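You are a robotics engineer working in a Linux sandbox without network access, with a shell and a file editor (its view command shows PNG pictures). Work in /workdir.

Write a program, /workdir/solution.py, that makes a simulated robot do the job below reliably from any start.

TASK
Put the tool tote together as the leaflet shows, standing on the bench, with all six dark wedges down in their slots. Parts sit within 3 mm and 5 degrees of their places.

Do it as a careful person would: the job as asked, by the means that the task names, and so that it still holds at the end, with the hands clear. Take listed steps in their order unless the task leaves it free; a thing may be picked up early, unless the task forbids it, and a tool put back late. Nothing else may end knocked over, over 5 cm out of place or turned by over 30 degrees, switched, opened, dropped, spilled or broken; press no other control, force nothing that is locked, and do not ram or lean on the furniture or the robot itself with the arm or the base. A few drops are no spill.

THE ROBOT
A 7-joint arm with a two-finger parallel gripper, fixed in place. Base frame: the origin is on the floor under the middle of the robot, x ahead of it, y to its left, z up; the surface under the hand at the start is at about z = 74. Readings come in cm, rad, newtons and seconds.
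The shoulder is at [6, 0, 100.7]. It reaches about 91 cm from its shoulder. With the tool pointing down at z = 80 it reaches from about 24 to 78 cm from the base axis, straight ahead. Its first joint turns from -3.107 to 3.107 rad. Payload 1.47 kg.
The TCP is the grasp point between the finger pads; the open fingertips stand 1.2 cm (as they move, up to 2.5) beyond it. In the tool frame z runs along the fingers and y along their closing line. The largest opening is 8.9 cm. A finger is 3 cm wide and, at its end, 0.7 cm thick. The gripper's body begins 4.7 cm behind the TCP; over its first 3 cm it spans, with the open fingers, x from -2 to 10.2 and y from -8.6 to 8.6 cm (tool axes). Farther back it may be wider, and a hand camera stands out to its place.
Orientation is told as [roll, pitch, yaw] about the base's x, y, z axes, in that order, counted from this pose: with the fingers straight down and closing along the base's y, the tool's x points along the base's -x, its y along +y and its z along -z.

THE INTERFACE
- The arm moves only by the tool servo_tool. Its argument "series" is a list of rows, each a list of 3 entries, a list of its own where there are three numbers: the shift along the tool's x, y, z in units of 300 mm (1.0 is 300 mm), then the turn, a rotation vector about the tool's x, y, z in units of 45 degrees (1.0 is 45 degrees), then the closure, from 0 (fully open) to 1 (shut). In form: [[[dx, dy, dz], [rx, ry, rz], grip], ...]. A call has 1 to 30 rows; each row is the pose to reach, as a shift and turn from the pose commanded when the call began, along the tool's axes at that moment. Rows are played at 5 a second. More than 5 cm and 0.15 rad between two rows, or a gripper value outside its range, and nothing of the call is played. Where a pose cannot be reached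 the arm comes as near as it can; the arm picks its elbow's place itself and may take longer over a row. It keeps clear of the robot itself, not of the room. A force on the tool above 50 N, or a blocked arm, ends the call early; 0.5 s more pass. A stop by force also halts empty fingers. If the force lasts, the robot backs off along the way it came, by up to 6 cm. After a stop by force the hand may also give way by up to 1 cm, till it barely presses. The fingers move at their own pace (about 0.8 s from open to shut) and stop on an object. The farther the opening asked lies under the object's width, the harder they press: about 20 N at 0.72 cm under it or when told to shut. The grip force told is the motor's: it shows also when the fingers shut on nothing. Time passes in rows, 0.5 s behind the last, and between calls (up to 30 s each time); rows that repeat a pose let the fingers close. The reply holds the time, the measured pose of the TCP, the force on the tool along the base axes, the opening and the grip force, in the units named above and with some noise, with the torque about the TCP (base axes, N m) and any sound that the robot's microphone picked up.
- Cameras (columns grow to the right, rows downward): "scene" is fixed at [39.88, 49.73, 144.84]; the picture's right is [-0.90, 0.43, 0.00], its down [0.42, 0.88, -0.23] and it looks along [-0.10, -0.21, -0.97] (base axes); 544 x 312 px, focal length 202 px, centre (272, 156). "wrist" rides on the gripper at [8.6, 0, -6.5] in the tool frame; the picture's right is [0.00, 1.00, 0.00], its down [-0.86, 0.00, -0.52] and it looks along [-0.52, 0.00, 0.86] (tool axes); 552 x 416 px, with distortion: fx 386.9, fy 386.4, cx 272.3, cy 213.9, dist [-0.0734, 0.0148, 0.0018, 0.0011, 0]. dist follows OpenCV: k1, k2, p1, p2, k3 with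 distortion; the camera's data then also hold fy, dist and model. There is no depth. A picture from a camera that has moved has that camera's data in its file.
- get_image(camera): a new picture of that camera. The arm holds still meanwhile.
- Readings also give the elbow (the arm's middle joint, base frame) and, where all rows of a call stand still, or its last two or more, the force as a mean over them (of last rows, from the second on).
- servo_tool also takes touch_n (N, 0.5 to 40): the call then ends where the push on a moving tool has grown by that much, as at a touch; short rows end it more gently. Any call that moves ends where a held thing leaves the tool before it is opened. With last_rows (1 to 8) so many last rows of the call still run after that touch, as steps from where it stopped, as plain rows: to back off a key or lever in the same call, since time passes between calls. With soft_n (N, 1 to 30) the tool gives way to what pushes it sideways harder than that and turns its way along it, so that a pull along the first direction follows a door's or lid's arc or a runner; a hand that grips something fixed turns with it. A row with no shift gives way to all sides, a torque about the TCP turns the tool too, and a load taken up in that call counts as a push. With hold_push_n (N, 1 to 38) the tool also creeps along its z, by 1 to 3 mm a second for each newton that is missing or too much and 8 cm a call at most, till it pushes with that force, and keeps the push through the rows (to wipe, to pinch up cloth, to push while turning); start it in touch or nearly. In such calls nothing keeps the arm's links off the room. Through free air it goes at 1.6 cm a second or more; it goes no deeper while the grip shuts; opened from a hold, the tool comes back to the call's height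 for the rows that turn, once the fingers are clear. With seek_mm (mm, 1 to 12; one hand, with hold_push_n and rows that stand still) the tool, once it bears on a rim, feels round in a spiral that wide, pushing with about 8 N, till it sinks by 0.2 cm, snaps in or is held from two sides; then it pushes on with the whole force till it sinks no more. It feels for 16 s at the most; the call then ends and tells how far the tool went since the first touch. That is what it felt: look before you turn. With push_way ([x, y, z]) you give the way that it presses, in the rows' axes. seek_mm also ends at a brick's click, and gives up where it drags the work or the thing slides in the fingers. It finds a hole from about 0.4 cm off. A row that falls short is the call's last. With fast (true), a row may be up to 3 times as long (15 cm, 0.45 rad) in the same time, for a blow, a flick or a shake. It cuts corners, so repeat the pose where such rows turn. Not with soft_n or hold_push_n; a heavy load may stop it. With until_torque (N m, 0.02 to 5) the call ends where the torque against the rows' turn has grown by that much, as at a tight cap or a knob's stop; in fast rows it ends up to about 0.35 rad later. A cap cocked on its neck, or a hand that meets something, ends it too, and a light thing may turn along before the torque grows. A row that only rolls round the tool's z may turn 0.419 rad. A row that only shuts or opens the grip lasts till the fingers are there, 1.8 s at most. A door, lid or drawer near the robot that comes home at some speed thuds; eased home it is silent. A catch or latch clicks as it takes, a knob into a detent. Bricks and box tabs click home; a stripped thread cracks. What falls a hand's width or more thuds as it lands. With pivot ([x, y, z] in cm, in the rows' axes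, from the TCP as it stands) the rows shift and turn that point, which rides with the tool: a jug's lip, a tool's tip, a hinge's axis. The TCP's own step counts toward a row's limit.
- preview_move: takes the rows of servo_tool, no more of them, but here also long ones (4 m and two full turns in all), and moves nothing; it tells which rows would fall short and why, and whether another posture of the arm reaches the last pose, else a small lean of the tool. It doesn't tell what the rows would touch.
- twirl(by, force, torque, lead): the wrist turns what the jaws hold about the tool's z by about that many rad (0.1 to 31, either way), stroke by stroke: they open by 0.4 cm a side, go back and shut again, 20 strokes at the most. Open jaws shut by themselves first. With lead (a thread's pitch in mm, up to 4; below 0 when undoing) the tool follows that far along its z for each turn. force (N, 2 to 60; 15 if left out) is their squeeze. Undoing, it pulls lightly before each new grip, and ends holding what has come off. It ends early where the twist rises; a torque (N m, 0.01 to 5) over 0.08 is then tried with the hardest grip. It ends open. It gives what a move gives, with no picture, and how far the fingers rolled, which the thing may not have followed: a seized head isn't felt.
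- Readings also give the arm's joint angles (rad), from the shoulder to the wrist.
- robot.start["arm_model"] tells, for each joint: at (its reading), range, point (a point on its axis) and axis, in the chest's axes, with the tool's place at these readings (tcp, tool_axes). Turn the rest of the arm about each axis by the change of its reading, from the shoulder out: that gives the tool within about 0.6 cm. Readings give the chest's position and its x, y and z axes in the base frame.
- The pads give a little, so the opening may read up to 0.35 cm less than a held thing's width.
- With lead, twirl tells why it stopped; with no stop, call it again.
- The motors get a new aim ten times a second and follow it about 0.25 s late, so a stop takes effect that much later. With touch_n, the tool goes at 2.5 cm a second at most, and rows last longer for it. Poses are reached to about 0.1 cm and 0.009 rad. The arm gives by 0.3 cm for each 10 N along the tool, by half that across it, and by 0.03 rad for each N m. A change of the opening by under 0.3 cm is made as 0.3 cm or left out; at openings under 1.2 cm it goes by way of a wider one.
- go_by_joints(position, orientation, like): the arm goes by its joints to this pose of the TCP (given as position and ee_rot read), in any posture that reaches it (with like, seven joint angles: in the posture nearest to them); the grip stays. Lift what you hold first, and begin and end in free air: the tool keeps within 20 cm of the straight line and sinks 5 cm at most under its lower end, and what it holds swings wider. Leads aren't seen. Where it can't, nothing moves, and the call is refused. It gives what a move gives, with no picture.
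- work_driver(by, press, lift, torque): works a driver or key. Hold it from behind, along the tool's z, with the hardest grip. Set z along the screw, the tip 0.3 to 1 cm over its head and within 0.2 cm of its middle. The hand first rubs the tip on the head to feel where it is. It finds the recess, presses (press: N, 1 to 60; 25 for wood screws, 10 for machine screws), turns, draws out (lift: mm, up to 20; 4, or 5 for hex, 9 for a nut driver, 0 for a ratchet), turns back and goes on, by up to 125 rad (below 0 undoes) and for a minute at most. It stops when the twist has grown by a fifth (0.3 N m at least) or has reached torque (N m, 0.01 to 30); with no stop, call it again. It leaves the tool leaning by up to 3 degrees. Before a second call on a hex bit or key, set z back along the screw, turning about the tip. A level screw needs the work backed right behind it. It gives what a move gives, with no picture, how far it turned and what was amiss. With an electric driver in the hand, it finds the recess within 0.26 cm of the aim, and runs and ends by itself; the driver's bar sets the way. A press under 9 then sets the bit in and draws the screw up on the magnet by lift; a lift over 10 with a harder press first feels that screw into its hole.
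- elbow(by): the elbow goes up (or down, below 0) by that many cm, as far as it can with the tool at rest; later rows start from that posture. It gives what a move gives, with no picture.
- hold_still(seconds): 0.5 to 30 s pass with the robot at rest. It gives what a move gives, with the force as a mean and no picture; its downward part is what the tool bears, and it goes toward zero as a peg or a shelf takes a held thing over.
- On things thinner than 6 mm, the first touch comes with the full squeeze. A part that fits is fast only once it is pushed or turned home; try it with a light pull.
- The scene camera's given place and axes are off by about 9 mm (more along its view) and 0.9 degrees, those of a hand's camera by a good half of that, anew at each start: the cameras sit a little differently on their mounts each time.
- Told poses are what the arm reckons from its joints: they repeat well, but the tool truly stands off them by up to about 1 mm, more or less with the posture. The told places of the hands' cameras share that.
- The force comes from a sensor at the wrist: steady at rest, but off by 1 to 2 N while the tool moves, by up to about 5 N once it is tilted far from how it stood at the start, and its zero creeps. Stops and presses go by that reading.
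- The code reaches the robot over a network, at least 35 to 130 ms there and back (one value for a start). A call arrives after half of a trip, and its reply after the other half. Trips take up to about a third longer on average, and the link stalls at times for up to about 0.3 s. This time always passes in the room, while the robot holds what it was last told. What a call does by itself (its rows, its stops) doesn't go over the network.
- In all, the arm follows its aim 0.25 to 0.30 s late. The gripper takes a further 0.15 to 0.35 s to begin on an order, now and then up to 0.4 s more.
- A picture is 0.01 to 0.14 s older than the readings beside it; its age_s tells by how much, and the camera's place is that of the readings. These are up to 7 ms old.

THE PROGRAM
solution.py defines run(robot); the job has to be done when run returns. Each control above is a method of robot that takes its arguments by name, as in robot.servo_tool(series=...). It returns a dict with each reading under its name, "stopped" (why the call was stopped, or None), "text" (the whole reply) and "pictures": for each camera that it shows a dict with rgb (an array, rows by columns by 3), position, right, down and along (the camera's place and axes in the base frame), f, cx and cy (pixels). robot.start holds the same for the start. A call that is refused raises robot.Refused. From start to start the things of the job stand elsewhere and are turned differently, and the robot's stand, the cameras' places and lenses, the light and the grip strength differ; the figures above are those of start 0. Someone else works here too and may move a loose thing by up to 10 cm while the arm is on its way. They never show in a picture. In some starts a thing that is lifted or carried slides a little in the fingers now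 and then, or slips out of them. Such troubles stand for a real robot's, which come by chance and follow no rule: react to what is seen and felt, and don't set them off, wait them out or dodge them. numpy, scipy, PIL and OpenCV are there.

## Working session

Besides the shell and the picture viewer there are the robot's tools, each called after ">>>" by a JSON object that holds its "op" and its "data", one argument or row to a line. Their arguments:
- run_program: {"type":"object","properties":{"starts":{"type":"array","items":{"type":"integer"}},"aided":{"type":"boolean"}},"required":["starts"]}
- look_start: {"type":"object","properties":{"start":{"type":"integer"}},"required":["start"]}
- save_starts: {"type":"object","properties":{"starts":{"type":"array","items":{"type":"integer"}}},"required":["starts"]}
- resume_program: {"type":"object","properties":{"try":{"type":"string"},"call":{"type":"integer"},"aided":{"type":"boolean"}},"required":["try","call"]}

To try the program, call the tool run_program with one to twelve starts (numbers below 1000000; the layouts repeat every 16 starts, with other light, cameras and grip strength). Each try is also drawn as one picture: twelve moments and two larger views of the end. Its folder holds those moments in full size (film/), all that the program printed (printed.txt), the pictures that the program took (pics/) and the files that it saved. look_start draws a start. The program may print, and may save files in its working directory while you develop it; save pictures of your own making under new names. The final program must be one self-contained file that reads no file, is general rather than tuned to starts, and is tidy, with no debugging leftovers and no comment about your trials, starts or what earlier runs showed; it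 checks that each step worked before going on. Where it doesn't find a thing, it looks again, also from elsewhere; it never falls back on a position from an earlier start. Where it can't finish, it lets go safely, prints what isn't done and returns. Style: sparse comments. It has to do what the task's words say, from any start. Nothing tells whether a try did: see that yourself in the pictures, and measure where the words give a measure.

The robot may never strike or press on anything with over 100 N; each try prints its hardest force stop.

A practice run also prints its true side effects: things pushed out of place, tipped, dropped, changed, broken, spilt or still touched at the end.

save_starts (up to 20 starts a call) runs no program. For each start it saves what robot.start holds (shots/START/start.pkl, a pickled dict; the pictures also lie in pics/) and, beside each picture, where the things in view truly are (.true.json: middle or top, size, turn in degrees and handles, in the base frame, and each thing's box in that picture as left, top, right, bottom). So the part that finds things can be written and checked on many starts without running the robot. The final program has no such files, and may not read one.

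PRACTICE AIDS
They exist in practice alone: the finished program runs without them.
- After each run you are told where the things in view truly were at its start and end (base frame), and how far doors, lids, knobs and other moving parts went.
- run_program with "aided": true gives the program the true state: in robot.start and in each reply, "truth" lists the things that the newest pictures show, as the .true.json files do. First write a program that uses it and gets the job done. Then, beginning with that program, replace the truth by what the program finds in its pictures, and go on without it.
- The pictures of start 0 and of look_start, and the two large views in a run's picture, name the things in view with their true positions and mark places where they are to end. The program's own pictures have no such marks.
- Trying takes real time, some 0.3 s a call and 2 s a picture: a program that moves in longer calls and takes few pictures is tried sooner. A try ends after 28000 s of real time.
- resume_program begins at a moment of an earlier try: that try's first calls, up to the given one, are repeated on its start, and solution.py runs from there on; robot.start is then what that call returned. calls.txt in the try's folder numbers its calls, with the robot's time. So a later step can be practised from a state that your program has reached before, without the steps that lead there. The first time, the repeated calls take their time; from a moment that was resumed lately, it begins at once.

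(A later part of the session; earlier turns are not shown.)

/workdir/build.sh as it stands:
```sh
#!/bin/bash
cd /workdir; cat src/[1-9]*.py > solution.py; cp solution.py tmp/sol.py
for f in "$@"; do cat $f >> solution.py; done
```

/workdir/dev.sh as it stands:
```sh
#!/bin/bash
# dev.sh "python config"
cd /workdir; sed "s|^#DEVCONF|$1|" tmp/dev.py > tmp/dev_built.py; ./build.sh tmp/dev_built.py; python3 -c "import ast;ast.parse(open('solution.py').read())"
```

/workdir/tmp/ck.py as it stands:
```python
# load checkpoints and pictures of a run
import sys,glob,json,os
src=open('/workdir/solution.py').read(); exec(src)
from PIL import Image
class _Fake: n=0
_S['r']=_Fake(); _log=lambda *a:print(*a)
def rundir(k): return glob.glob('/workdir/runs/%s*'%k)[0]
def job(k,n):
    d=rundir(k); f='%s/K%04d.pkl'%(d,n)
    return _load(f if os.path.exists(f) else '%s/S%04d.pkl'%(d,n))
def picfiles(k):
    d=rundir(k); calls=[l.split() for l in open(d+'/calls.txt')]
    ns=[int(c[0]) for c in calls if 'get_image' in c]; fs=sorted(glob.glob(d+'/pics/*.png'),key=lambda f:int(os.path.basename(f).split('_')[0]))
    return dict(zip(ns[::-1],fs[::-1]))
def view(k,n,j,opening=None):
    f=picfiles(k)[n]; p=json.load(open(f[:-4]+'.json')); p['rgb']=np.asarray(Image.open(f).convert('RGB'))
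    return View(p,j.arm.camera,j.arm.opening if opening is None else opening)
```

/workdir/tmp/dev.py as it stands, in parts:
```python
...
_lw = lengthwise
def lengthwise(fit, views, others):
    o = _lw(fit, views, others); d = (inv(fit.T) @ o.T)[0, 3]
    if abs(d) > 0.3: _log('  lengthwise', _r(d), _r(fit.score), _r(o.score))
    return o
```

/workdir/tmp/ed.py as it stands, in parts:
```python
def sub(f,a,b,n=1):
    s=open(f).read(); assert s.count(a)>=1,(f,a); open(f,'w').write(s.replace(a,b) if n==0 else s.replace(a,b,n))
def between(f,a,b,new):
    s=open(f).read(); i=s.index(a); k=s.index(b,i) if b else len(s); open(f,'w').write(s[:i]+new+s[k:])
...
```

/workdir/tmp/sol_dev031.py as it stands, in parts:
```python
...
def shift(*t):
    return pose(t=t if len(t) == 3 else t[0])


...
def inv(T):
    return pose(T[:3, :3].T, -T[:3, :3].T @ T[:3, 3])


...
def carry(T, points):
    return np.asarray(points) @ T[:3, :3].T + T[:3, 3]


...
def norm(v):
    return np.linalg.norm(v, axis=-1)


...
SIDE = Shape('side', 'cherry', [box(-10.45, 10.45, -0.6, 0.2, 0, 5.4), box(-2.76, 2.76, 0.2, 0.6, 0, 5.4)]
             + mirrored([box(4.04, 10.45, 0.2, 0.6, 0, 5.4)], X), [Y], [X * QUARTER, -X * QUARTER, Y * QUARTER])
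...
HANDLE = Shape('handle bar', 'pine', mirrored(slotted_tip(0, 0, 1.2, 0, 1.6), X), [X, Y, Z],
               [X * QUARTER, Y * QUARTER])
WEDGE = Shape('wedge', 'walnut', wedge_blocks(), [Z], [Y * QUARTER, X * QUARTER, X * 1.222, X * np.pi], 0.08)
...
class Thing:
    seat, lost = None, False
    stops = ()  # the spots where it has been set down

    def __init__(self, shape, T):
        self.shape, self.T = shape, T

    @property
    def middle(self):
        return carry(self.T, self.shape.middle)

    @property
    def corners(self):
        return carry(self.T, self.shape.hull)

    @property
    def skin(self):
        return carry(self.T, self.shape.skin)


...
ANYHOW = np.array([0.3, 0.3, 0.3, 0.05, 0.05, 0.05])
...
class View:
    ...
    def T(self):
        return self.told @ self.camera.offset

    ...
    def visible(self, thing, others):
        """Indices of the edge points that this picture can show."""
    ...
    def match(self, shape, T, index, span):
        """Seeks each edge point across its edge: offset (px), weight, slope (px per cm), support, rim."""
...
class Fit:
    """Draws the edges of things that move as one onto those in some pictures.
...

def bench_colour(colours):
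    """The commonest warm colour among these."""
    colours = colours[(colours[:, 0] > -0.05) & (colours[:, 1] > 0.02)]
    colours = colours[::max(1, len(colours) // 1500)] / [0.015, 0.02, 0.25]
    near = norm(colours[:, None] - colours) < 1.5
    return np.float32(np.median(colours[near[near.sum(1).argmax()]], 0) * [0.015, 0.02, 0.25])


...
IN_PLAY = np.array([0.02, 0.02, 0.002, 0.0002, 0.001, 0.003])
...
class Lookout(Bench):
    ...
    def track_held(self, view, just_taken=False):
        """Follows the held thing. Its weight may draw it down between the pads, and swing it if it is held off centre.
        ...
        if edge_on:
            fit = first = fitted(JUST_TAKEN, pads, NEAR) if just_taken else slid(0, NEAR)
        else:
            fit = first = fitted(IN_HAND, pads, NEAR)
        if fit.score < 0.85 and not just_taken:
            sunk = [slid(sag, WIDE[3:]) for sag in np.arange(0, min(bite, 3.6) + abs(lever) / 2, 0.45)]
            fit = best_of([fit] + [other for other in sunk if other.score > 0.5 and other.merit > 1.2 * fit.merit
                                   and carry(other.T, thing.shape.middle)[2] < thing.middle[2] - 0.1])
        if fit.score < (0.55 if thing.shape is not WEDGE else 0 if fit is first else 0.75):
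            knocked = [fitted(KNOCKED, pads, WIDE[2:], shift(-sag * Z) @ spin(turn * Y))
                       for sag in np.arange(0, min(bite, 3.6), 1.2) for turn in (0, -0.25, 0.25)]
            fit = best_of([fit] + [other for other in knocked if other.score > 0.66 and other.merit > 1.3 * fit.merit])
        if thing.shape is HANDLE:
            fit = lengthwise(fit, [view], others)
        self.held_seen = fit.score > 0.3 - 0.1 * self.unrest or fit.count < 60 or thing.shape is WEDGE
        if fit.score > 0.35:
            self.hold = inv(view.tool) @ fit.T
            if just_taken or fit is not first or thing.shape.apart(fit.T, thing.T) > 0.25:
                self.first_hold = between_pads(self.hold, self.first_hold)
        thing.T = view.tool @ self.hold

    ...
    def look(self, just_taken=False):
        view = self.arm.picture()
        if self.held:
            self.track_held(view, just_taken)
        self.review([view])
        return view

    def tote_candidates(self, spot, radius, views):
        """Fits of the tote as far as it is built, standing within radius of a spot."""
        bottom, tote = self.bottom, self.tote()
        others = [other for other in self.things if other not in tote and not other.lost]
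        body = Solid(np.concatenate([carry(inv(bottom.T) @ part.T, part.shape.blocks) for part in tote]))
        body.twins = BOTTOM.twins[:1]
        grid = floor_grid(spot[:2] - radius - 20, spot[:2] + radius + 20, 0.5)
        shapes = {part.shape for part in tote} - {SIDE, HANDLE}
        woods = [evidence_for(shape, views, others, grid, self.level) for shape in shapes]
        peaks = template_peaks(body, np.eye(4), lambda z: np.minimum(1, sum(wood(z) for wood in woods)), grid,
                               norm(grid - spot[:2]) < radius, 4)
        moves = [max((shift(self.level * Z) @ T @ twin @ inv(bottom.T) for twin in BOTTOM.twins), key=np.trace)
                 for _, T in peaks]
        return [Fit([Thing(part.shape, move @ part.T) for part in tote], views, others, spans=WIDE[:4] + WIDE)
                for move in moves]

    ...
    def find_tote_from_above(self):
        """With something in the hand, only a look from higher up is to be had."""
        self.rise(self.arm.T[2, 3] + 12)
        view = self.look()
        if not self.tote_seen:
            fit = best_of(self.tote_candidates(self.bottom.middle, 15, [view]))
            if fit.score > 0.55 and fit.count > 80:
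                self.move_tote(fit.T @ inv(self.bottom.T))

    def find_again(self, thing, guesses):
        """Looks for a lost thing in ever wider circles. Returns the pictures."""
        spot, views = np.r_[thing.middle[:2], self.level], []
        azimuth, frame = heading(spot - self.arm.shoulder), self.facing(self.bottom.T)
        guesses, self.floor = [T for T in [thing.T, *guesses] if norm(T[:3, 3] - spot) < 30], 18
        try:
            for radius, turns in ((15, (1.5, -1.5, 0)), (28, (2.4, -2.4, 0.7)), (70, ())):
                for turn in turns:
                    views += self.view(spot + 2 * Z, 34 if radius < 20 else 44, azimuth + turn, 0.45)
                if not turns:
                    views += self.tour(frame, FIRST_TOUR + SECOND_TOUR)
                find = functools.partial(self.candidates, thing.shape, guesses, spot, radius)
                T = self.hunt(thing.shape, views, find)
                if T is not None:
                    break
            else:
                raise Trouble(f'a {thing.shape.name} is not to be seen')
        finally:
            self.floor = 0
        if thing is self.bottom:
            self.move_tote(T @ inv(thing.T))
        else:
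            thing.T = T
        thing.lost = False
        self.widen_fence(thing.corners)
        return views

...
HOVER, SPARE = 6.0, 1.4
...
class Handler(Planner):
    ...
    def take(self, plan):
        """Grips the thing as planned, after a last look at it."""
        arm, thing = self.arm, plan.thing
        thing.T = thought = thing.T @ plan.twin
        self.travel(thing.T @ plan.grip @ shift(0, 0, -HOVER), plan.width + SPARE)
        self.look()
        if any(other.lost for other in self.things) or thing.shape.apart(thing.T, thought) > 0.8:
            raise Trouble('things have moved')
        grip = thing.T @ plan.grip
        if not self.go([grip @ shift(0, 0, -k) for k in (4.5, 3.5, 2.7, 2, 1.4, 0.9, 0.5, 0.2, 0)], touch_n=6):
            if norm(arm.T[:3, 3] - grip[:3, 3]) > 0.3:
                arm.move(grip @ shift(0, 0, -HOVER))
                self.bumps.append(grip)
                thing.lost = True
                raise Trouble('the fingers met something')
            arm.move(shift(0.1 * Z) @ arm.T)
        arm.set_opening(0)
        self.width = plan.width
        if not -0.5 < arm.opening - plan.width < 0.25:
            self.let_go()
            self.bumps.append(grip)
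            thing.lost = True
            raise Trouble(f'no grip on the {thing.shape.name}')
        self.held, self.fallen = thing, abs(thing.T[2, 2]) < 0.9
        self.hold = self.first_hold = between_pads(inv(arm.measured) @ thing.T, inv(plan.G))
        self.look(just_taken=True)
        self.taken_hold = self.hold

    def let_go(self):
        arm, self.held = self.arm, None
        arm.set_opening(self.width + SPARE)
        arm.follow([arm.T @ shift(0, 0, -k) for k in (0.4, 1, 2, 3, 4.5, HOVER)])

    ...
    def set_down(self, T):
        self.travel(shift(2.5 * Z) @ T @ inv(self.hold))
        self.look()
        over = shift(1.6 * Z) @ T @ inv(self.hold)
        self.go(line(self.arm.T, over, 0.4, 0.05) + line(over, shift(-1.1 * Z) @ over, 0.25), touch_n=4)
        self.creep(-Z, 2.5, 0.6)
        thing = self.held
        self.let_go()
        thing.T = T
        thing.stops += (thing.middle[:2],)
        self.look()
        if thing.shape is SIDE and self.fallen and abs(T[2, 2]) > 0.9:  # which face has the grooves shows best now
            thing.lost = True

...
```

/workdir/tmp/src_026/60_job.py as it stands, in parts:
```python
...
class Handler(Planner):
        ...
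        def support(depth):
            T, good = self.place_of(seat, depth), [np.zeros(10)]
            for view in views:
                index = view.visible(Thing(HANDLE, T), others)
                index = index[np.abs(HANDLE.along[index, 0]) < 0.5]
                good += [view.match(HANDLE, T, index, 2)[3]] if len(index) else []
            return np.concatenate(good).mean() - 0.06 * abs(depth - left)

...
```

```bash
cd /workdir && export OMP_NUM_THREADS=1 && grep -n "lengthwise" src/*.py tmp/dev.py | cut -c1-170; cat tmp/ed.py; cat > tmp/t30.py <<'EOF'
# pre-grasp scores
from ck import *
import re
S=collections.defaultdict(list)
for d in sorted(glob.glob('runs/03[01]_*')):
    k=os.path.basename(d); cur=None
    for l in open(d+'/log.txt'):
        m=re.match(r'\s*(\d+) take ([a-z ]+) \[(.*?)\]',l)
        if m: cur=m[2],np.array(eval(m[3])); continue
        m=re.match(r'\s*(\d+) look  tote',l)
        if m and cur:
            n=int(m[1])
            try: j=job(k,n); v=view(k,n,j,3.)
            except Exception as e: cur=None; continue
            t=min((t for t in j.things if t.shape.name==cur[0]),key=lambda t:norm(t.middle-cur[1]))
            v.opening={'wedge':3.8,'handle bar':3.8,'end':2.8,'bottom':4}.get(cur[0],2.6)
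            f=Fit([t],[v],j.things,IN_PLAY,spans=(2,2)); S[cur[0]].append((round(float(f.score),2),int(f.count),k[:3]+k[-4:],n)); cur=None
for k,v in S.items():
    v.sort(); print(k,len(v),np.percentile([x[0] for x in v],[1,5,25,50]).round(2),v[:9])
EOF
python3 tmp/t30.py | cut -c1-420
```

```text
src/20_vision.py:210:def lengthwise(fit, views, others):
src/45_lookout.py:200:            fit = lengthwise(fit, [view], others)
src/45_lookout.py:246:                    fit = lengthwise(fit, views, self.things)
src/60_job.py:316:        fit, *rivals = (lengthwise(fit, views, others) if shape is HANDLE else fit for fit in fits)
tmp/dev.py:142:_lw = lengthwise
tmp/dev.py:143:def lengthwise(fit, views, others):
tmp/dev.py:145:    if abs(d) > 0.3: _log('  lengthwise', _r(d), _r(fit.score), _r(o.score))
def sub(f,a,b,n=1):
    s=open(f).read(); assert s.count(a)>=1,(f,a); open(f,'w').write(s.replace(a,b) if n==0 else s.replace(a,b,n))
def between(f,a,b,new):
    s=open(f).read(); i=s.index(a); k=s.index(b,i) if b else len(s); open(f,'w').write(s[:i]+new+s[k:])
G,V,A,B,L,P,J,D='src/10_geom.py','src/20_vision.py','src/30_arm.py','src/40_bench.py','src/45_lookout.py','src/50_plan.py','src/60_job.py','tmp/dev.py'
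handle bar 69 [0.54 0.82 0.87 0.91] [(0.0, 144, '031t278', 626), (0.8, 146, '031t268', 548), (0.81, 236, '031t279', 649), (0.82, 232, '031t276', 843), (0.82, 235, '030t262', 35), (0.83, 173, '030t259', 32), (0.84, 218, '030t263', 613), (0.84, 239, '031t273', 996), (0.85, 165, '030t266', 75)]
divider 73 [0.58 0.67 0.79 0.85] [(0.41, 130, '030t267', 685), (0.64, 121, '030t266', 557), (0.65, 143, '031t279', 576), (0.67, 114, '031t273', 586), (0.67, 205, '031t273', 754), (0.71, 133, '031t275', 601), (0.71, 196, '030t267', 608), (0.73, 161, '030t266', 1313), (0.73, 209, '031t272', 541)]
end 61 [0.68 0.74 0.82 0.86] [(0.67, 266, '030t265', 125), (0.69, 346, '031t273', 237), (0.7, 372, '031t279', 180), (0.74, 298, '030t267', 209), (0.77, 309, '030t267', 181), (0.78, 300, '031t269', 175), (0.79, 288, '031t278', 209), (0.79, 305, '030t260', 76), (0.79, 350, '031t275', 78)]
wedge 200 [0.61 0.68 0.75 0.79] [(0.42, 113, '030t267', 296), (0.49, 123, '031t279', 952), (0.61, 102, '030t267', 328), (0.62, 101, '030t266', 362), (0.62, 105, '031t269', 76), (0.64, 134, '031t276', 1103), (0.65, 113, '031t269', 224), (0.66, 100, '031t279', 326), (0.66, 114, '031t273', 98)]
side 63 [0.38 0.84 0.87 0.89] [(0.32, 158, '031t271', 378), (0.41, 156, '031t271', 470), (0.61, 154, '031t271', 562), (0.84, 275, '031t279', 359), (0.85, 156, '031t269', 442), (0.85, 158, '031t273', 525), (0.85, 159, '031t275', 493), (0.86, 146, '031t275', 404), (0.86, 151, '030t267', 522)]
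bottom 5 [0.79 0.8  0.85 0.85] [(0.79, 225, '030t260', 98), (0.85, 221, '030t265', 35), (0.85, 228, '031t276', 54), (0.89, 206, '030t264', 56), (0.9, 236, '030t258', 36)]
```

```bash
cd /workdir && export OMP_NUM_THREADS=1 && sed -n 136,150p tmp/dev.py && cat > tmp/e1.py <<'EOF'
exec(open('tmp/ed.py').read())
between(V,'def lengthwise(','def bench_colour','''def lengthwise(thing, fit, views, others):
    """Long edges fit anywhere along a bar or a side: this moves the fit to where the few edges across do as well."""
    shape, others = thing.shape, [other for other in others if other is not thing]

    def evidence(offset):
        moved, total = Thing(shape, fit.T @ shift(offset * X)), -min(10, 12 * abs(offset))
        for view in views:
            index = view.visible(moved, others)
            if len(index):
                *_, support, rim = view.match(shape, moved.T, index, 2)
                across = np.abs(shape.along[index, 0]) < 0.5
                total += (support[across] - 0.3).sum() + 0.3 * (support[rim & ~across] - 0.45).sum()
        return total

    if fit.count < 20 or (evidence(0) > 40 * len(views) if shape is HANDLE else fit.score > 0.8):
        return fit
    steps = 75 if shape is HANDLE else 140
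    offset = max(np.arange(-steps, steps + 1) * 0.06, key=evidence)
    moved = Thing(shape, fit.T @ shift(offset * X))
    return Fit([moved], views, others, ANYHOW / 10, spans=(3, 2, 2)) if offset else fit


''')
sub(L,'''        if thing.shape is HANDLE:
            fit = lengthwise(fit, [view], others)''','''        if thing.shape is HANDLE or (thing.shape is SIDE and (fit is not first or fit.score < 0.55)):
            fit = lengthwise(thing, fit, [view], others)''')
sub(L,'lengthwise(fit, views, self.things)','lengthwise(thing, fit, views, self.things)')
sub(J,'lengthwise(fit, views, others) if','lengthwise(thing, fit, views, others) if')
sub(D,'def lengthwise(fit, views, others):','def lengthwise(thing, fit, views, others):')
sub(D,'_lw(fit, views, others)','_lw(thing, fit, views, others)')
EOF
python3 tmp/e1.py && ./dev.sh "MAX_TROUBLE=14" && cat > tmp/t31.py <<'EOF'
# replay track_held on held-side frames, from the state at the previous look
from ck import *
import re,time
for d in sorted(glob.glob('runs/03[01]_*')+glob.glob('runs/029_*')):
    k=os.path.basename(d); cur=None; prev=None
    if not os.path.exists(d+'/log.txt'): continue
    for l in open(d+'/log.txt'):
        m=re.match(r'\s*(\d+) take ([a-z ]+) \[',l)
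        if m: cur=m[2]; prev=None
        m=re.match(r'\s*(\d+) look held ([\d.]+)',l)
        if m and cur=='side':
            n=int(m[1])
            if float(m[2])<0.82 and not (k.endswith('271') and n>572):
                try: j=job(k,prev or n); j2=job(k,n)
                except Exception: prev=n; continue
                if j.held is None: prev=n; continue
                v=view(k,n,j,1.2); t0=time.time(); j.track_held(v,prev is None)
                off=inv(j2.hold)@j.hold
                print(k,n,m[2],'change vs run',carry(off,SIDE.middle).round(2)-SIDE.middle,'seen',j.held_seen,round(Fit([j.held],[v],j.things,IN_PLAY,spans=(2,2)).score,2),'%.1fs'%(time.time()-t0))
            prev=n
EOF
python3 tmp/t31.py | cut -c1-200
```

```text
            _wrap(Job, '__init__', None, lambda j, o, rb: _S.update(job=j)); _run(r)
    except SystemExit: pass
    except Exception: _log(traceback.format_exc()); print(traceback.format_exc()[-400:])
    j = _S['job']; print('seated', sum(bool(s.thing) for st in j.steps for s in st), 'cpu', round(time.process_time()))
_wrap(Job, 'thread', lambda j, s, l: (_log('thread'), _S.update(F=[])), lambda j, o, s, l: _log('  threaded', _r(j.depth_left(s, j.held.T)), [_r(f @ j.bottom.T[:3, :3], 1) for f, g in _S['F'][-3:]], [_r(f @ j.way_out(s), 1) for f, g in _S['F']]))
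_wrap(Job, 'stir', lambda j, *a: _log('  stir'))
_lw = lengthwise
def lengthwise(fit, views, others):
    o = _lw(fit, views, others); d = (inv(fit.T) @ o.T)[0, 3]
    if abs(d) > 0.3: _log('  lengthwise', _r(d), _r(fit.score), _r(o.score))
    return o
029_start240 422 0.80 change vs run [-0.  0.  0.] seen True 0.81 0.2s
029_start247 36 0.60 change vs run [-0.  0.  0.] seen True 0.6 0.1s
029_start251 393 0.65 change vs run [0.07 0.   0.01] seen True 0.77 0.9s
029_start251 394 0.55 change vs run [0. 0. 0.] seen True 0.56 0.2s
029_start252 370 0.79 change vs run [0. 0. 0.] seen True 0.79 0.2s
029_start252 371 0.79 change vs run [-0.  0.  0.] seen True 0.79 0.2s
029_start252 494 0.77 change vs run [0. 0. 0.] seen True 0.77 0.2s
030_start266 399 0.57 change vs run [ 0.18 -0.01  0.  ] seen True 0.68 1.1s
030_start266 401 0.59 change vs run [-0. -0.  0.] seen True 0.59 0.2s
031_start271 362 0.74 change vs run [ 0.01  0.   -0.07] seen True 0.72 1.1s
031_start271 364 0.76 change vs run [-0.  0.  0.] seen True 0.76 0.1s
031_start271 369 0.77 change vs run [-0.  0.  0.] seen True 0.76 0.1s
  lengthwise 7.26 0.47 0.86
031_start271 565 0.42 change vs run [7.23 0.   0.01] seen True 0.86 0.7s
  lengthwise 7.28 0.42 0.95
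031_start271 569 0.42 change vs run [7.29 0.   0.  ] seen True 0.95 1.1s
  lengthwise 7.3 0.41 0.95
031_start271 571 0.41 change vs run [7.3 0.  0. ] seen True 0.95 1.1s
031_start275 482 0.73 change vs run [-0. -0.  0.] seen True 0.74 0.2s
031_start279 362 0.81 change vs run [-0.  0.  0.] seen True 0.79 0.1s
031_start279 388 0.81 change vs run [-0. -0.  0.] seen True 0.82 0.2s
031_start279 432 0.80 change vs run [ 0. -0.  0.] seen True 0.78 0.2s
031_start279 447 0.79 change vs run [-0. -0.  0.] seen True 0.78 0.1s
031_start279 515 0.76 change vs run [0. 0. 0.] seen True 0.76 0.2s
```

```bash
cd /workdir && export OMP_NUM_THREADS=1 && cat > tmp/t32.py <<'EOF'
from ck import *
k='031_start271'
for n in 362,364,369:
    j=job(k,n); v=view(k,n,j,1.2); t=j.held; others=[o for o in j.things if o is not t]
    for off in 0,6.8,-6.8:
        f=Fit([Thing(SIDE,t.T@shift(off*X))],[v],others,ANYHOW/10,spans=(3,2,2))
        m=Thing(SIDE,f.T); index=v.visible(m,others); *_,s,rim=v.match(SIDE,m.T,index,2); ac=np.abs(SIDE.along[index,0])<.5
        print(n,off,round(f.score,2),f.count,round(f.merit),'across',ac.sum(),(s[ac]-.3).sum().round(1),'long',(rim&~ac).sum(),(0.3*(s[rim&~ac]-.45).sum()).round(1))
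EOF
python3 tmp/t32.py | cut -c1-200
```

```text
362 0 0.73 91 103 across 50 18.4 long 63 6.2
362 6.8 0.82 85 120 across 46 21.1 long 58 8.4
362 -6.8 0.2 110 8 across 110 -17.0 long 24 -0.6
364 0 0.76 91 109 across 50 19.0 long 63 6.7
364 6.8 0.87 85 129 across 46 24.2 long 58 8.4
364 -6.8 0.2 109 8 across 110 -17.8 long 23 -0.1
369 0 0.77 92 106 across 49 16.9 long 64 7.4
369 6.8 0.94 87 144 across 45 27.2 long 60 9.6
369 -6.8 0.19 110 8 across 110 -16.5 long 25 -0.7
```

```bash
cd /workdir && export OMP_NUM_THREADS=1 && cat > tmp/e1.py <<'EOF'
exec(open('tmp/ed.py').read())
sub(V,'''    shape, others = thing.shape, [other for other in others if other is not thing]

    def evidence(offset):
        moved, total = Thing(shape, fit.T @ shift(offset * X)), -min(10, 12 * abs(offset))''','''    shape, others = thing.shape, [other for other in others if other is not thing]
    steps, inertia = (75, 10) if shape is HANDLE else (140, 2)

    def evidence(offset):
        moved, total = Thing(shape, fit.T @ shift(offset * X)), -min(inertia, 12 * abs(offset))''')
sub(V,'''    steps = 75 if shape is HANDLE else 140
''','')
sub(G,'''    seat, lost = None, False
''','''    seat, lost, sought = None, False, False
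''')
sub(L,'''        thing.lost = False
        self.widen''','''        thing.lost, thing.sought = False, True
        self.widen''')
sub(L,'''    def tote_candidates(''','''    def look_at(self, thing):
        """A look from close by. A thing that does not fit it well is to be sought anew, unless it just has been."""
        fit = Fit([thing], [self.look()], self.things, IN_PLAY, spans=(2, 2))
        thing.lost |= fit.count > 25 and fit.score < (0.72 if thing.shape is SIDE else 0.55) and not thing.sought

    def tote_candidates(''')
sub(J,'''        self.look()
        if any(other.lost''','''        self.look_at(thing)
        if any(other.lost''')
sub(J,'''        self.held, self.fallen = thing, abs(thing.T[2, 2]) < 0.9
''','''        self.held, self.fallen, thing.sought = thing, abs(thing.T[2, 2]) < 0.9, False
''')
sub(J,'''        thing.stops += (thing.middle[:2],)
        self.look()''','''        thing.stops += (thing.middle[:2],)
        self.look_at(thing)''')
sub(J,'''        if thing is self.bottom:
            self.let_go()''','''        if thing and thing is self.bottom:
            self.let_go()''')
EOF
python3 tmp/e1.py && ./dev.sh "MAX_TROUBLE=14" && python3 tmp/t31.py | grep -v "\[-*0\. *-*0\. *-*0\.\]" | cut -c1-200; cat > tmp/t30.py <<'EOF'
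# post set-down scores
from ck import *
import re
S=collections.defaultdict(list)
for d in sorted(glob.glob('runs/03[01]_*')):
    k=os.path.basename(d); cur=None; sd=False
    for l in open(d+'/log.txt'):
        m=re.match(r'\s*(\d+) take ([a-z ]+) \[(.*?)\]',l)
        if m: cur=m[2]; sd=False
        if re.match(r'\s*\d+ set_down',l): sd=True
        if 'TROUBLE' in l: sd=False
        m=re.match(r'\s*(\d+) look  tote',l)
        if m and sd:
            n=int(m[1]); sd=False
            try: j=job(k,n); v=view(k,n,j,3.)
            except Exception as e: continue
            t=min((t for t in j.things if t.shape.name==cur),key=lambda t:norm(t.middle-v.tool[:3,3]))
            v.opening=j.width+SPARE
            f=Fit([t],[v],j.things,IN_PLAY,spans=(2,2)); S[cur].append((round(float(f.score),2),int(f.count),k[:3]+k[-4:],n))
for k,v in S.items():
    v.sort(); print(k,len(v),np.percentile([x[0] for x in v],[1,5,25,50]).round(2),v[:7])
EOF
python3 tmp/t30.py | cut -c1-420
```

```text
029_start251 393 0.65 change vs run [0.07 0.   0.01] seen True 0.77 0.9s
  lengthwise 6.97 0.58 0.68
030_start266 399 0.57 change vs run [ 6.98 -0.01  0.  ] seen True 0.68 1.2s
  lengthwise 6.78 0.71 0.82
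031_start271 362 0.74 change vs run [ 6.8 -0.   0. ] seen True 0.82 1.1s
  lengthwise 7.26 0.47 0.86
031_start271 565 0.42 change vs run [7.23 0.   0.01] seen True 0.86 0.7s
  lengthwise 7.28 0.42 0.95
031_start271 569 0.42 change vs run [7.29 0.   0.  ] seen True 0.95 1.0s
  lengthwise 7.3 0.41 0.95
031_start271 571 0.41 change vs run [7.3 0.  0. ] seen True 0.95 1.0s
031_start279 432 0.80 change vs run [ 0. -0.  0.] seen True 0.78 0.2s
handle bar 44 [0.8  0.84 0.91 0.94] [(0.8, 224, '030t264', 86), (0.81, 194, '031t273', 234), (0.84, 230, '030t260', 50), (0.85, 226, '030t258', 62), (0.86, 217, '031t277', 51), (0.86, 230, '031t279', 819), (0.87, 228, '031t276', 80)]
divider 26 [0.18 0.69 0.78 0.86] [(0.02, 229, '031t279', 72), (0.68, 199, '031t273', 771), (0.71, 78, '031t272', 161), (0.73, 130, '030t267', 704), (0.73, 144, '030t266', 1308), (0.74, 63, '031t271', 830), (0.78, 157, '030t258', 651)]
end 8 [0.11 0.3  0.78 0.82] [(0.06, 282, '030t267', 198), (0.75, 374, '031t273', 69), (0.79, 314, '030t260', 95), (0.8, 304, '030t257', 48), (0.83, 316, '031t276', 51), (0.85, 217, '031t279', 51), (0.88, 308, '030t264', 52)]
wedge 61 [0.66 0.68 0.75 0.78] [(0.65, 113, '031t279', 92), (0.67, 104, '030t267', 78), (0.67, 112, '031t279', 115), (0.68, 92, '030t267', 1008), (0.69, 114, '030t267', 100), (0.69, 116, '031t273', 141), (0.7, 121, '031t272', 137)]
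side 17 [0.34 0.4  0.77 0.87] [(0.33, 135, '031t271', 375), (0.42, 157, '031t271', 468), (0.53, 155, '031t271', 558), (0.6, 154, '031t271', 670), (0.77, 142, '031t273', 523), (0.83, 261, '031t279', 464), (0.86, 146, '031t279', 377)]
```

```bash
cd /workdir && export OMP_NUM_THREADS=1 && sed -i 's/(75, 10) if shape is HANDLE else (140, 2)/(75, 10) if shape is HANDLE else (140, 3.5)/' src/20_vision.py && ./dev.sh "MAX_TROUBLE=14" && python3 tmp/t31.py | grep -v "\[-*0\. *-*0\. *-*0\.\]" | cut -c1-200 | head -5; sed -n 117,121p src/30_arm.py; grep -n "def picture" -A6 src/30_arm.py; grep -n "picture" tmp/dev.py | head; cat > tmp/t27.py <<'EOF'
import numpy as np,cv2
im=cv2.imread('runs/031_start274/pics/020_wrist.png')[...,::-1].astype(np.float32)
def enc(v,g): 
    l=np.maximum(v,0)/255/12.92*g; return 255*np.where(l<.0031308,12.92*l,1.055*l**(1/2.4)-.055)
R={'bench':im[10:50,200:450],'beech':im[100:170,180:340],'cherry':im[130:220,10:70],'finger':im[330:400,40:100],'wedge':im[140:149,452:470]}
for k,v in R.items():
    m=v.mean((0,1)); print(k,m.round(2),v.std((0,1)).round(2),'zeros',(v==0).mean().round(2))
for off in 0,.5:
  b=np.log(enc(R['bench'].mean((0,1))+off,300)+4)
  for k,v in R.items():
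    l=np.log(enc(v.mean((0,1))+off,300)+4)-b; print(off,k,np.round([l[0]-l[1],l[1]-l[2],l[1]],3))
EOF
python3 tmp/t27.py
```

```text
029_start251 393 0.65 change vs run [0.07 0.   0.01] seen True 0.77 1.0s
  lengthwise 6.97 0.58 0.68
030_start266 399 0.57 change vs run [ 6.98 -0.01  0.  ] seen True 0.68 1.3s
031_start271 362 0.74 change vs run [ 0.01  0.   -0.07] seen True 0.72 1.3s
  lengthwise 7.26 0.47 0.86

    def picture(self):
        return View(self.robot.get_image(camera='wrist')['pictures']['wrist'], self.camera, self.opening)


118:    def picture(self):
119-        return View(self.robot.get_image(camera='wrist')['pictures']['wrist'], self.camera, self.opening)
120-
121-
122-@functools.lru_cache(None)
123-def hand_solids(opening):
124-    knuckle, half = tip_reach(opening) - 5.9, max(5, opening / 2 + 4.15)
33:    j = _S['job']; d = _state(j); a = _state(j.arm); a['reply'] = {k: v for k, v in a['reply'].items() if k != 'pictures'}
bench [3.27 2.73 2.07] [0.91 0.91 0.89] zeros 0.01
beech [4.72 2.87 1.47] [0.99 0.93 0.86] zeros 0.04
cherry [1.36 0.62 0.42] [0.85 0.69 0.6 ] zeros 0.43
finger [0.37 0.37 0.35] [0.6  0.6  0.57] zeros 0.69
wedge [0.57 0.44 0.38] [0.65 0.58 0.59] zeros 0.59
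0 bench [0. 0. 0.]
0 beech [0.14  0.176 0.022]
0 cherry [ 0.283  0.066 -0.679]
0 finger [-0.073 -0.1   -0.935]
0 wedge [ 0.038 -0.044 -0.841]
0.5 bench [0. 0. 0.]
0.5 beech [0.125 0.137 0.019]
0.5 cherry [ 0.162 -0.009 -0.478]
0.5 finger [-0.065 -0.093 -0.598]
0.5 wedge [-0.011 -0.068 -0.558]
```

```bash
cd /workdir && export OMP_NUM_THREADS=1 && cat > tmp/e1.py <<'EOF'
exec(open('tmp/ed.py').read())
sub(V,'(140, 3.5)','(140, 2)')
sub(L,'''        if fit.score < (0.55 if thing.shape is not WEDGE else 0 if fit is first else 0.75):
''','''        unforced = fit
        if fit.score < (0.55 if thing.shape is not WEDGE else 0 if fit is first else 0.75):
''')
sub(L,'(fit is not first or fit.score < 0.55)','(fit is not unforced or fit.score < 0.5)')
EOF
python3 tmp/e1.py && ./dev.sh "MAX_TROUBLE=14" && python3 tmp/t31.py | grep -v "\[-*0\. *-*0\. *-*0\.\]" | cut -c1-200 | head -7; cp solution.py tmp/sol_dev.py; cat > solution.py <<'EOF'
import time, numpy as np
def run(robot):
    t = time.time()
    ps = [robot.get_image(camera='wrist') for _ in range(48)]
    print('real', time.time() - t, 'clock', ps[0]['clock'], ps[-1]['clock'])
    np.save('stack.npy', np.array([p['pictures']['wrist']['rgb'] for p in ps]))
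EOF
```

```text
029_start251 393 0.65 change vs run [ 0. -0.  0.] seen True 0.66 0.2s
  lengthwise 6.78 0.71 0.82
031_start271 362 0.74 change vs run [ 6.8 -0.   0. ] seen True 0.82 1.5s
  lengthwise 7.26 0.47 0.86
031_start271 565 0.42 change vs run [7.23 0.   0.01] seen True 0.86 0.9s
  lengthwise 7.28 0.42 0.95
031_start271 569 0.42 change vs run [7.29 0.   0.  ] seen True 0.95 1.2s
```

>>> {"op": "resume_program", "data": {
  "try": "031_start274",
  "call": 16
}}

```text
start 274: the program crashed; ended at 33 s after 48 calls; force stops 0; side effects: none; picture: runs/039_start274/film.png
truly, at the start (base frame, cm): tote bottom middle [45.6, 49.3, 76.0], turned 129.0 degrees; tote end middle [31.6, 62.6, 82.2], turned -58.0 degrees; tote end middle [65.7, 28.5, 82.2], turned 149.0 degrees; grooved side middle [24.5, 71.0, 76.7], turned 46.0 degrees; grooved side middle [72.3, 22.2, 76.7], turned 60.0 degrees; tote divider middle [17.0, 49.8, 76.0], turned 161.0 degrees; tote divider middle [78.3, 4.9, 76.0], turned -125.0 degrees; handle bar middle [41.5, 34.1, 74.8], turned -31.0 degrees; tusk wedge middle [25.3, 64.6, 76.1], turned 127.0 degrees; tusk wedge middle [29.2, 47.3, 76.1], turned -89.0 degrees; tusk wedge middle [57.5, 33.2, 76.1], turned -151.0 degrees; tusk wedge middle [25.0, 54.5, 76.1], turned 25.0 degrees; tusk wedge middle [64.2, 39.0, 76.1], turned -61.0 degrees; tusk wedge middle [54.6, 16.5, 76.1], turned -71.0 degrees; key stand middle [32.7, 29.9, 75.4], turned -45.0 degrees
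truly, at the end (base frame, cm): tote bottom middle [45.6, 49.3, 76.0], turned 129.0 degrees; tote end middle [31.6, 62.6, 82.2], turned -58.0 degrees; tote end middle [65.7, 28.5, 82.2], turned 149.0 degrees; grooved side middle [24.5, 71.0, 76.7], turned 46.0 degrees; grooved side middle [72.3, 22.2, 76.7], turned 60.0 degrees; tote divider middle [17.0, 49.8, 76.0], turned 161.0 degrees; tote divider middle [78.3, 4.9, 76.0], turned -125.0 degrees; handle bar middle [41.5, 34.1, 74.8], turned -31.0 degrees; tusk wedge middle [25.3, 64.6, 76.1], turned 127.0 degrees; tusk wedge middle [29.2, 47.3, 76.1], turned -89.0 degrees; tusk wedge middle [57.5, 33.2, 76.1], turned -151.0 degrees; tusk wedge middle [25.0, 54.5, 76.1], turned 25.0 degrees; tusk wedge middle [64.2, 39.0, 76.1], turned -61.0 degrees; tusk wedge middle [54.6, 16.5, 76.1], turned -71.0 degrees; key stand middle [32.7, 29.9, 75.4], turned -45.0 degrees; leaflet middle [70.5, 60.1, 87.3], turned -51.0 degrees
Traceback (most recent call last):
  File "solution.py", line 5, in run
    print('real', time.time() - t, 'clock', ps[0]['clock'], ps[-1]['clock'])
                                            ~~~~~^^^^^^^^^
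KeyError: 'clock'
```

```bash
cd /workdir; cp tmp/sol_dev.py solution.py; ls -d runs/*start274
```

```text
runs/031_start274
runs/039_start274
```

```bash
cd /workdir && export OMP_NUM_THREADS=1 && ls runs/039_start274/pics | grep -c wrist.png; cat > tmp/t27.py <<'EOF'
import numpy as np,cv2,glob
from scipy.special import ndtr
fs=sorted(glob.glob('runs/039_start274/pics/*wrist.png'))[-47:]
S=np.array([cv2.imread(f)[...,::-1] for f in fs]).astype(np.float32)
print(S.shape,'temporal sd',S[:,10:60,200:400].std(0).mean(),'mean-image sd',(S.mean(0)-cv2.GaussianBlur(S.mean(0),(0,0),2))[10:60,200:400].std())
m=S.mean(0); sd=S.std(0)
for lo in (.2,.4,.6,1,1.5,2,3,4): k=(m>lo)&(m<lo+.2); print(lo,sd[k].mean().round(2),(S[:,k]==0).mean().round(2))
def dev(S):
    m=cv2.GaussianBlur(S.mean(0),(0,0),.7); t=np.linspace(-1,12,200); s=.88
    v=np.interp(m,t*ndtr(t/s)+s*np.exp(-.5*(t/s)**2)/2.5066,t)
    return np.clip(140*(np.maximum(v,0)/np.median(v[...,1])+.02)**(1/2.3),0,255).astype(np.uint8)
cv2.imwrite('tmp/v.png',np.hstack([dev(S[:16]),dev(S)])[...,::-1])
EOF
python3 tmp/t27.py
```

```text
49
(47, 416, 552, 3) temporal sd 0.8861565 mean-image sd 0.11758939
0.2 0.54 0.71
0.4 0.63 0.6
0.6 0.72 0.45
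1 0.81 0.24
1.5 0.86 0.09
2 0.88 0.03
3 0.91 0.0
4 0.95 0.0
```

View /workdir/tmp/v.png

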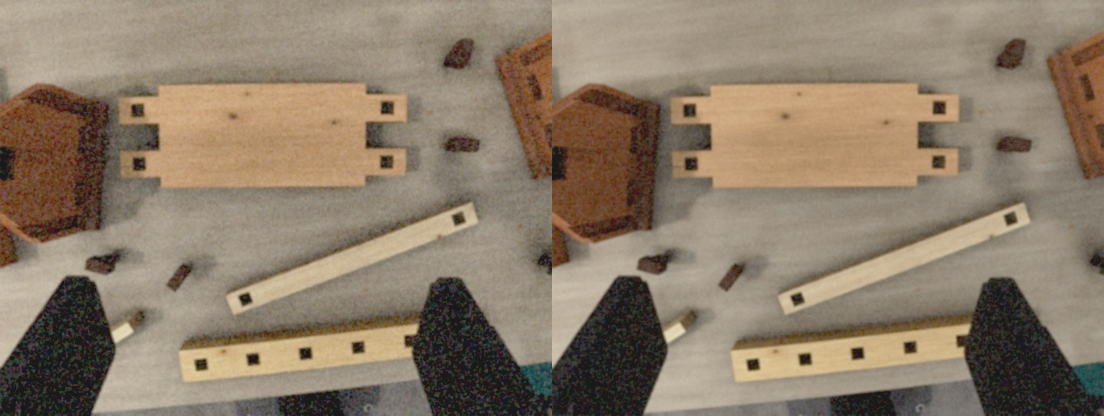

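```bash
cd /workdir; wc -l src/*.py; cat build.sh dev.sh; cat tmp/t27.py; sed -n 95,150p src/30_arm.py
```

```text
   267 src/10_geom.py
   422 src/20_vision.py
   184 src/30_arm.py
   267 src/40_bench.py
   339 src/45_lookout.py
   454 src/50_plan.py
   570 src/60_job.py
    74 src/x_base.py
  2577 total
#!/bin/bash
cd /workdir; cat src/[1-9]*.py > solution.py; cp solution.py tmp/sol.py
for f in "$@"; do cat $f >> solution.py; done
#!/bin/bash
# dev.sh "python config"
cd /workdir; sed "s|^#DEVCONF|$1|" tmp/dev.py > tmp/dev_built.py; ./build.sh tmp/dev_built.py; python3 -c "import ast;ast.parse(open('solution.py').read())"
import numpy as np,cv2,glob
from scipy.special import ndtr
fs=sorted(glob.glob('runs/039_start274/pics/*wrist.png'))[-47:]
S=np.array([cv2.imread(f)[...,::-1] for f in fs]).astype(np.float32)
print(S.shape,'temporal sd',S[:,10:60,200:400].std(0).mean(),'mean-image sd',(S.mean(0)-cv2.GaussianBlur(S.mean(0),(0,0),2))[10:60,200:400].std())
m=S.mean(0); sd=S.std(0)
for lo in (.2,.4,.6,1,1.5,2,3,4): k=(m>lo)&(m<lo+.2); print(lo,sd[k].mean().round(2),(S[:,k]==0).mean().round(2))
def dev(S):
    m=cv2.GaussianBlur(S.mean(0),(0,0),.7); t=np.linspace(-1,12,200); s=.88
    v=np.interp(m,t*ndtr(t/s)+s*np.exp(-.5*(t/s)**2)/2.5066,t)
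    return np.clip(140*(np.maximum(v,0)/np.median(v[...,1])+.02)**(1/2.3),0,255).astype(np.uint8)
cv2.imwrite('tmp/v.png',np.hstack([dev(S[:16]),dev(S)])[...,::-1])
                return False
        return True

    def move(self, goal, step=1.0, **options):
        return self.follow(line(self.T, goal, step, min(0.1, step / 12)), **options)

    def set_opening(self, opening):
        self.follow([self.T] * 3, opening)

    @property
    def felt(self):
        return np.array(self.reply.get('mean force', self.reply['ft_force']))

    def force(self):
        self.follow([self.T] * 3)
        return self.felt

    def by_joints(self, goal):
        self.reply = self.robot.go_by_joints(
            position=goal[:3, 3].tolist(), like=self.solve(goal)[0][0].tolist(),
            orientation=Rotation.from_matrix((goal @ DOWN)[:3, :3]).as_euler('xyz').tolist())
        self.T = self.measured

    def picture(self):
        return View(self.robot.get_image(camera='wrist')['pictures']['wrist'], self.camera, self.opening)


@functools.lru_cache(None)
def hand_solids(opening):
    knuckle, half = tip_reach(opening) - 5.9, max(5, opening / 2 + 4.15)
    return Solid(finger_blocks(opening)), Solid([
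        box(-2, 2, -half, half, -9, knuckle), box(-3.8, 3.8, -5.2, 5.2, -15, -7.7), box(-5, 5, -5, 5, -31, -15),
        box(6.8, 10.4, -2, 2, -8.8, -4.5), box(2, 8, -1, 1, -15, -7)])


def hand(opening):
    return hand_solids(round(float(opening), 1))


@functools.lru_cache(None)
def hand_skin(opening):
    fingers, body = hand(opening)
    return np.r_[skin_of(fingers.blocks, 1.3), skin_of(body.blocks, 2.4)]


def hand_gap(shape, T, opening, most):
    """How far the hand is from a shape at T in the tool's frame; its body keeps some more room."""
    fingers, body = hand(opening)
    return min(fingers.gap(shape, T, most), body.gap(shape, T, most + 0.4) - 0.4)


# For each shape: the axis that the jaws close along, the width there, spots for the pads to cover,
# and whether a corner of the pads may have to do, as on things that lie flat.
PADS = {
    BOTTOM: [(Y, 2.6, [(x, y, 3.3) for x in (12.5, -12.5) for y in (2.6, -2.6)], False)],
    END: [(X, 1.4, [(0, 0, 14.6), (0, 5, 7), (0, -5, 7)], False), (Z, 1.2, [(1.35, 0, 0.6), (-1.35, 0, 0.6)], True)],
```

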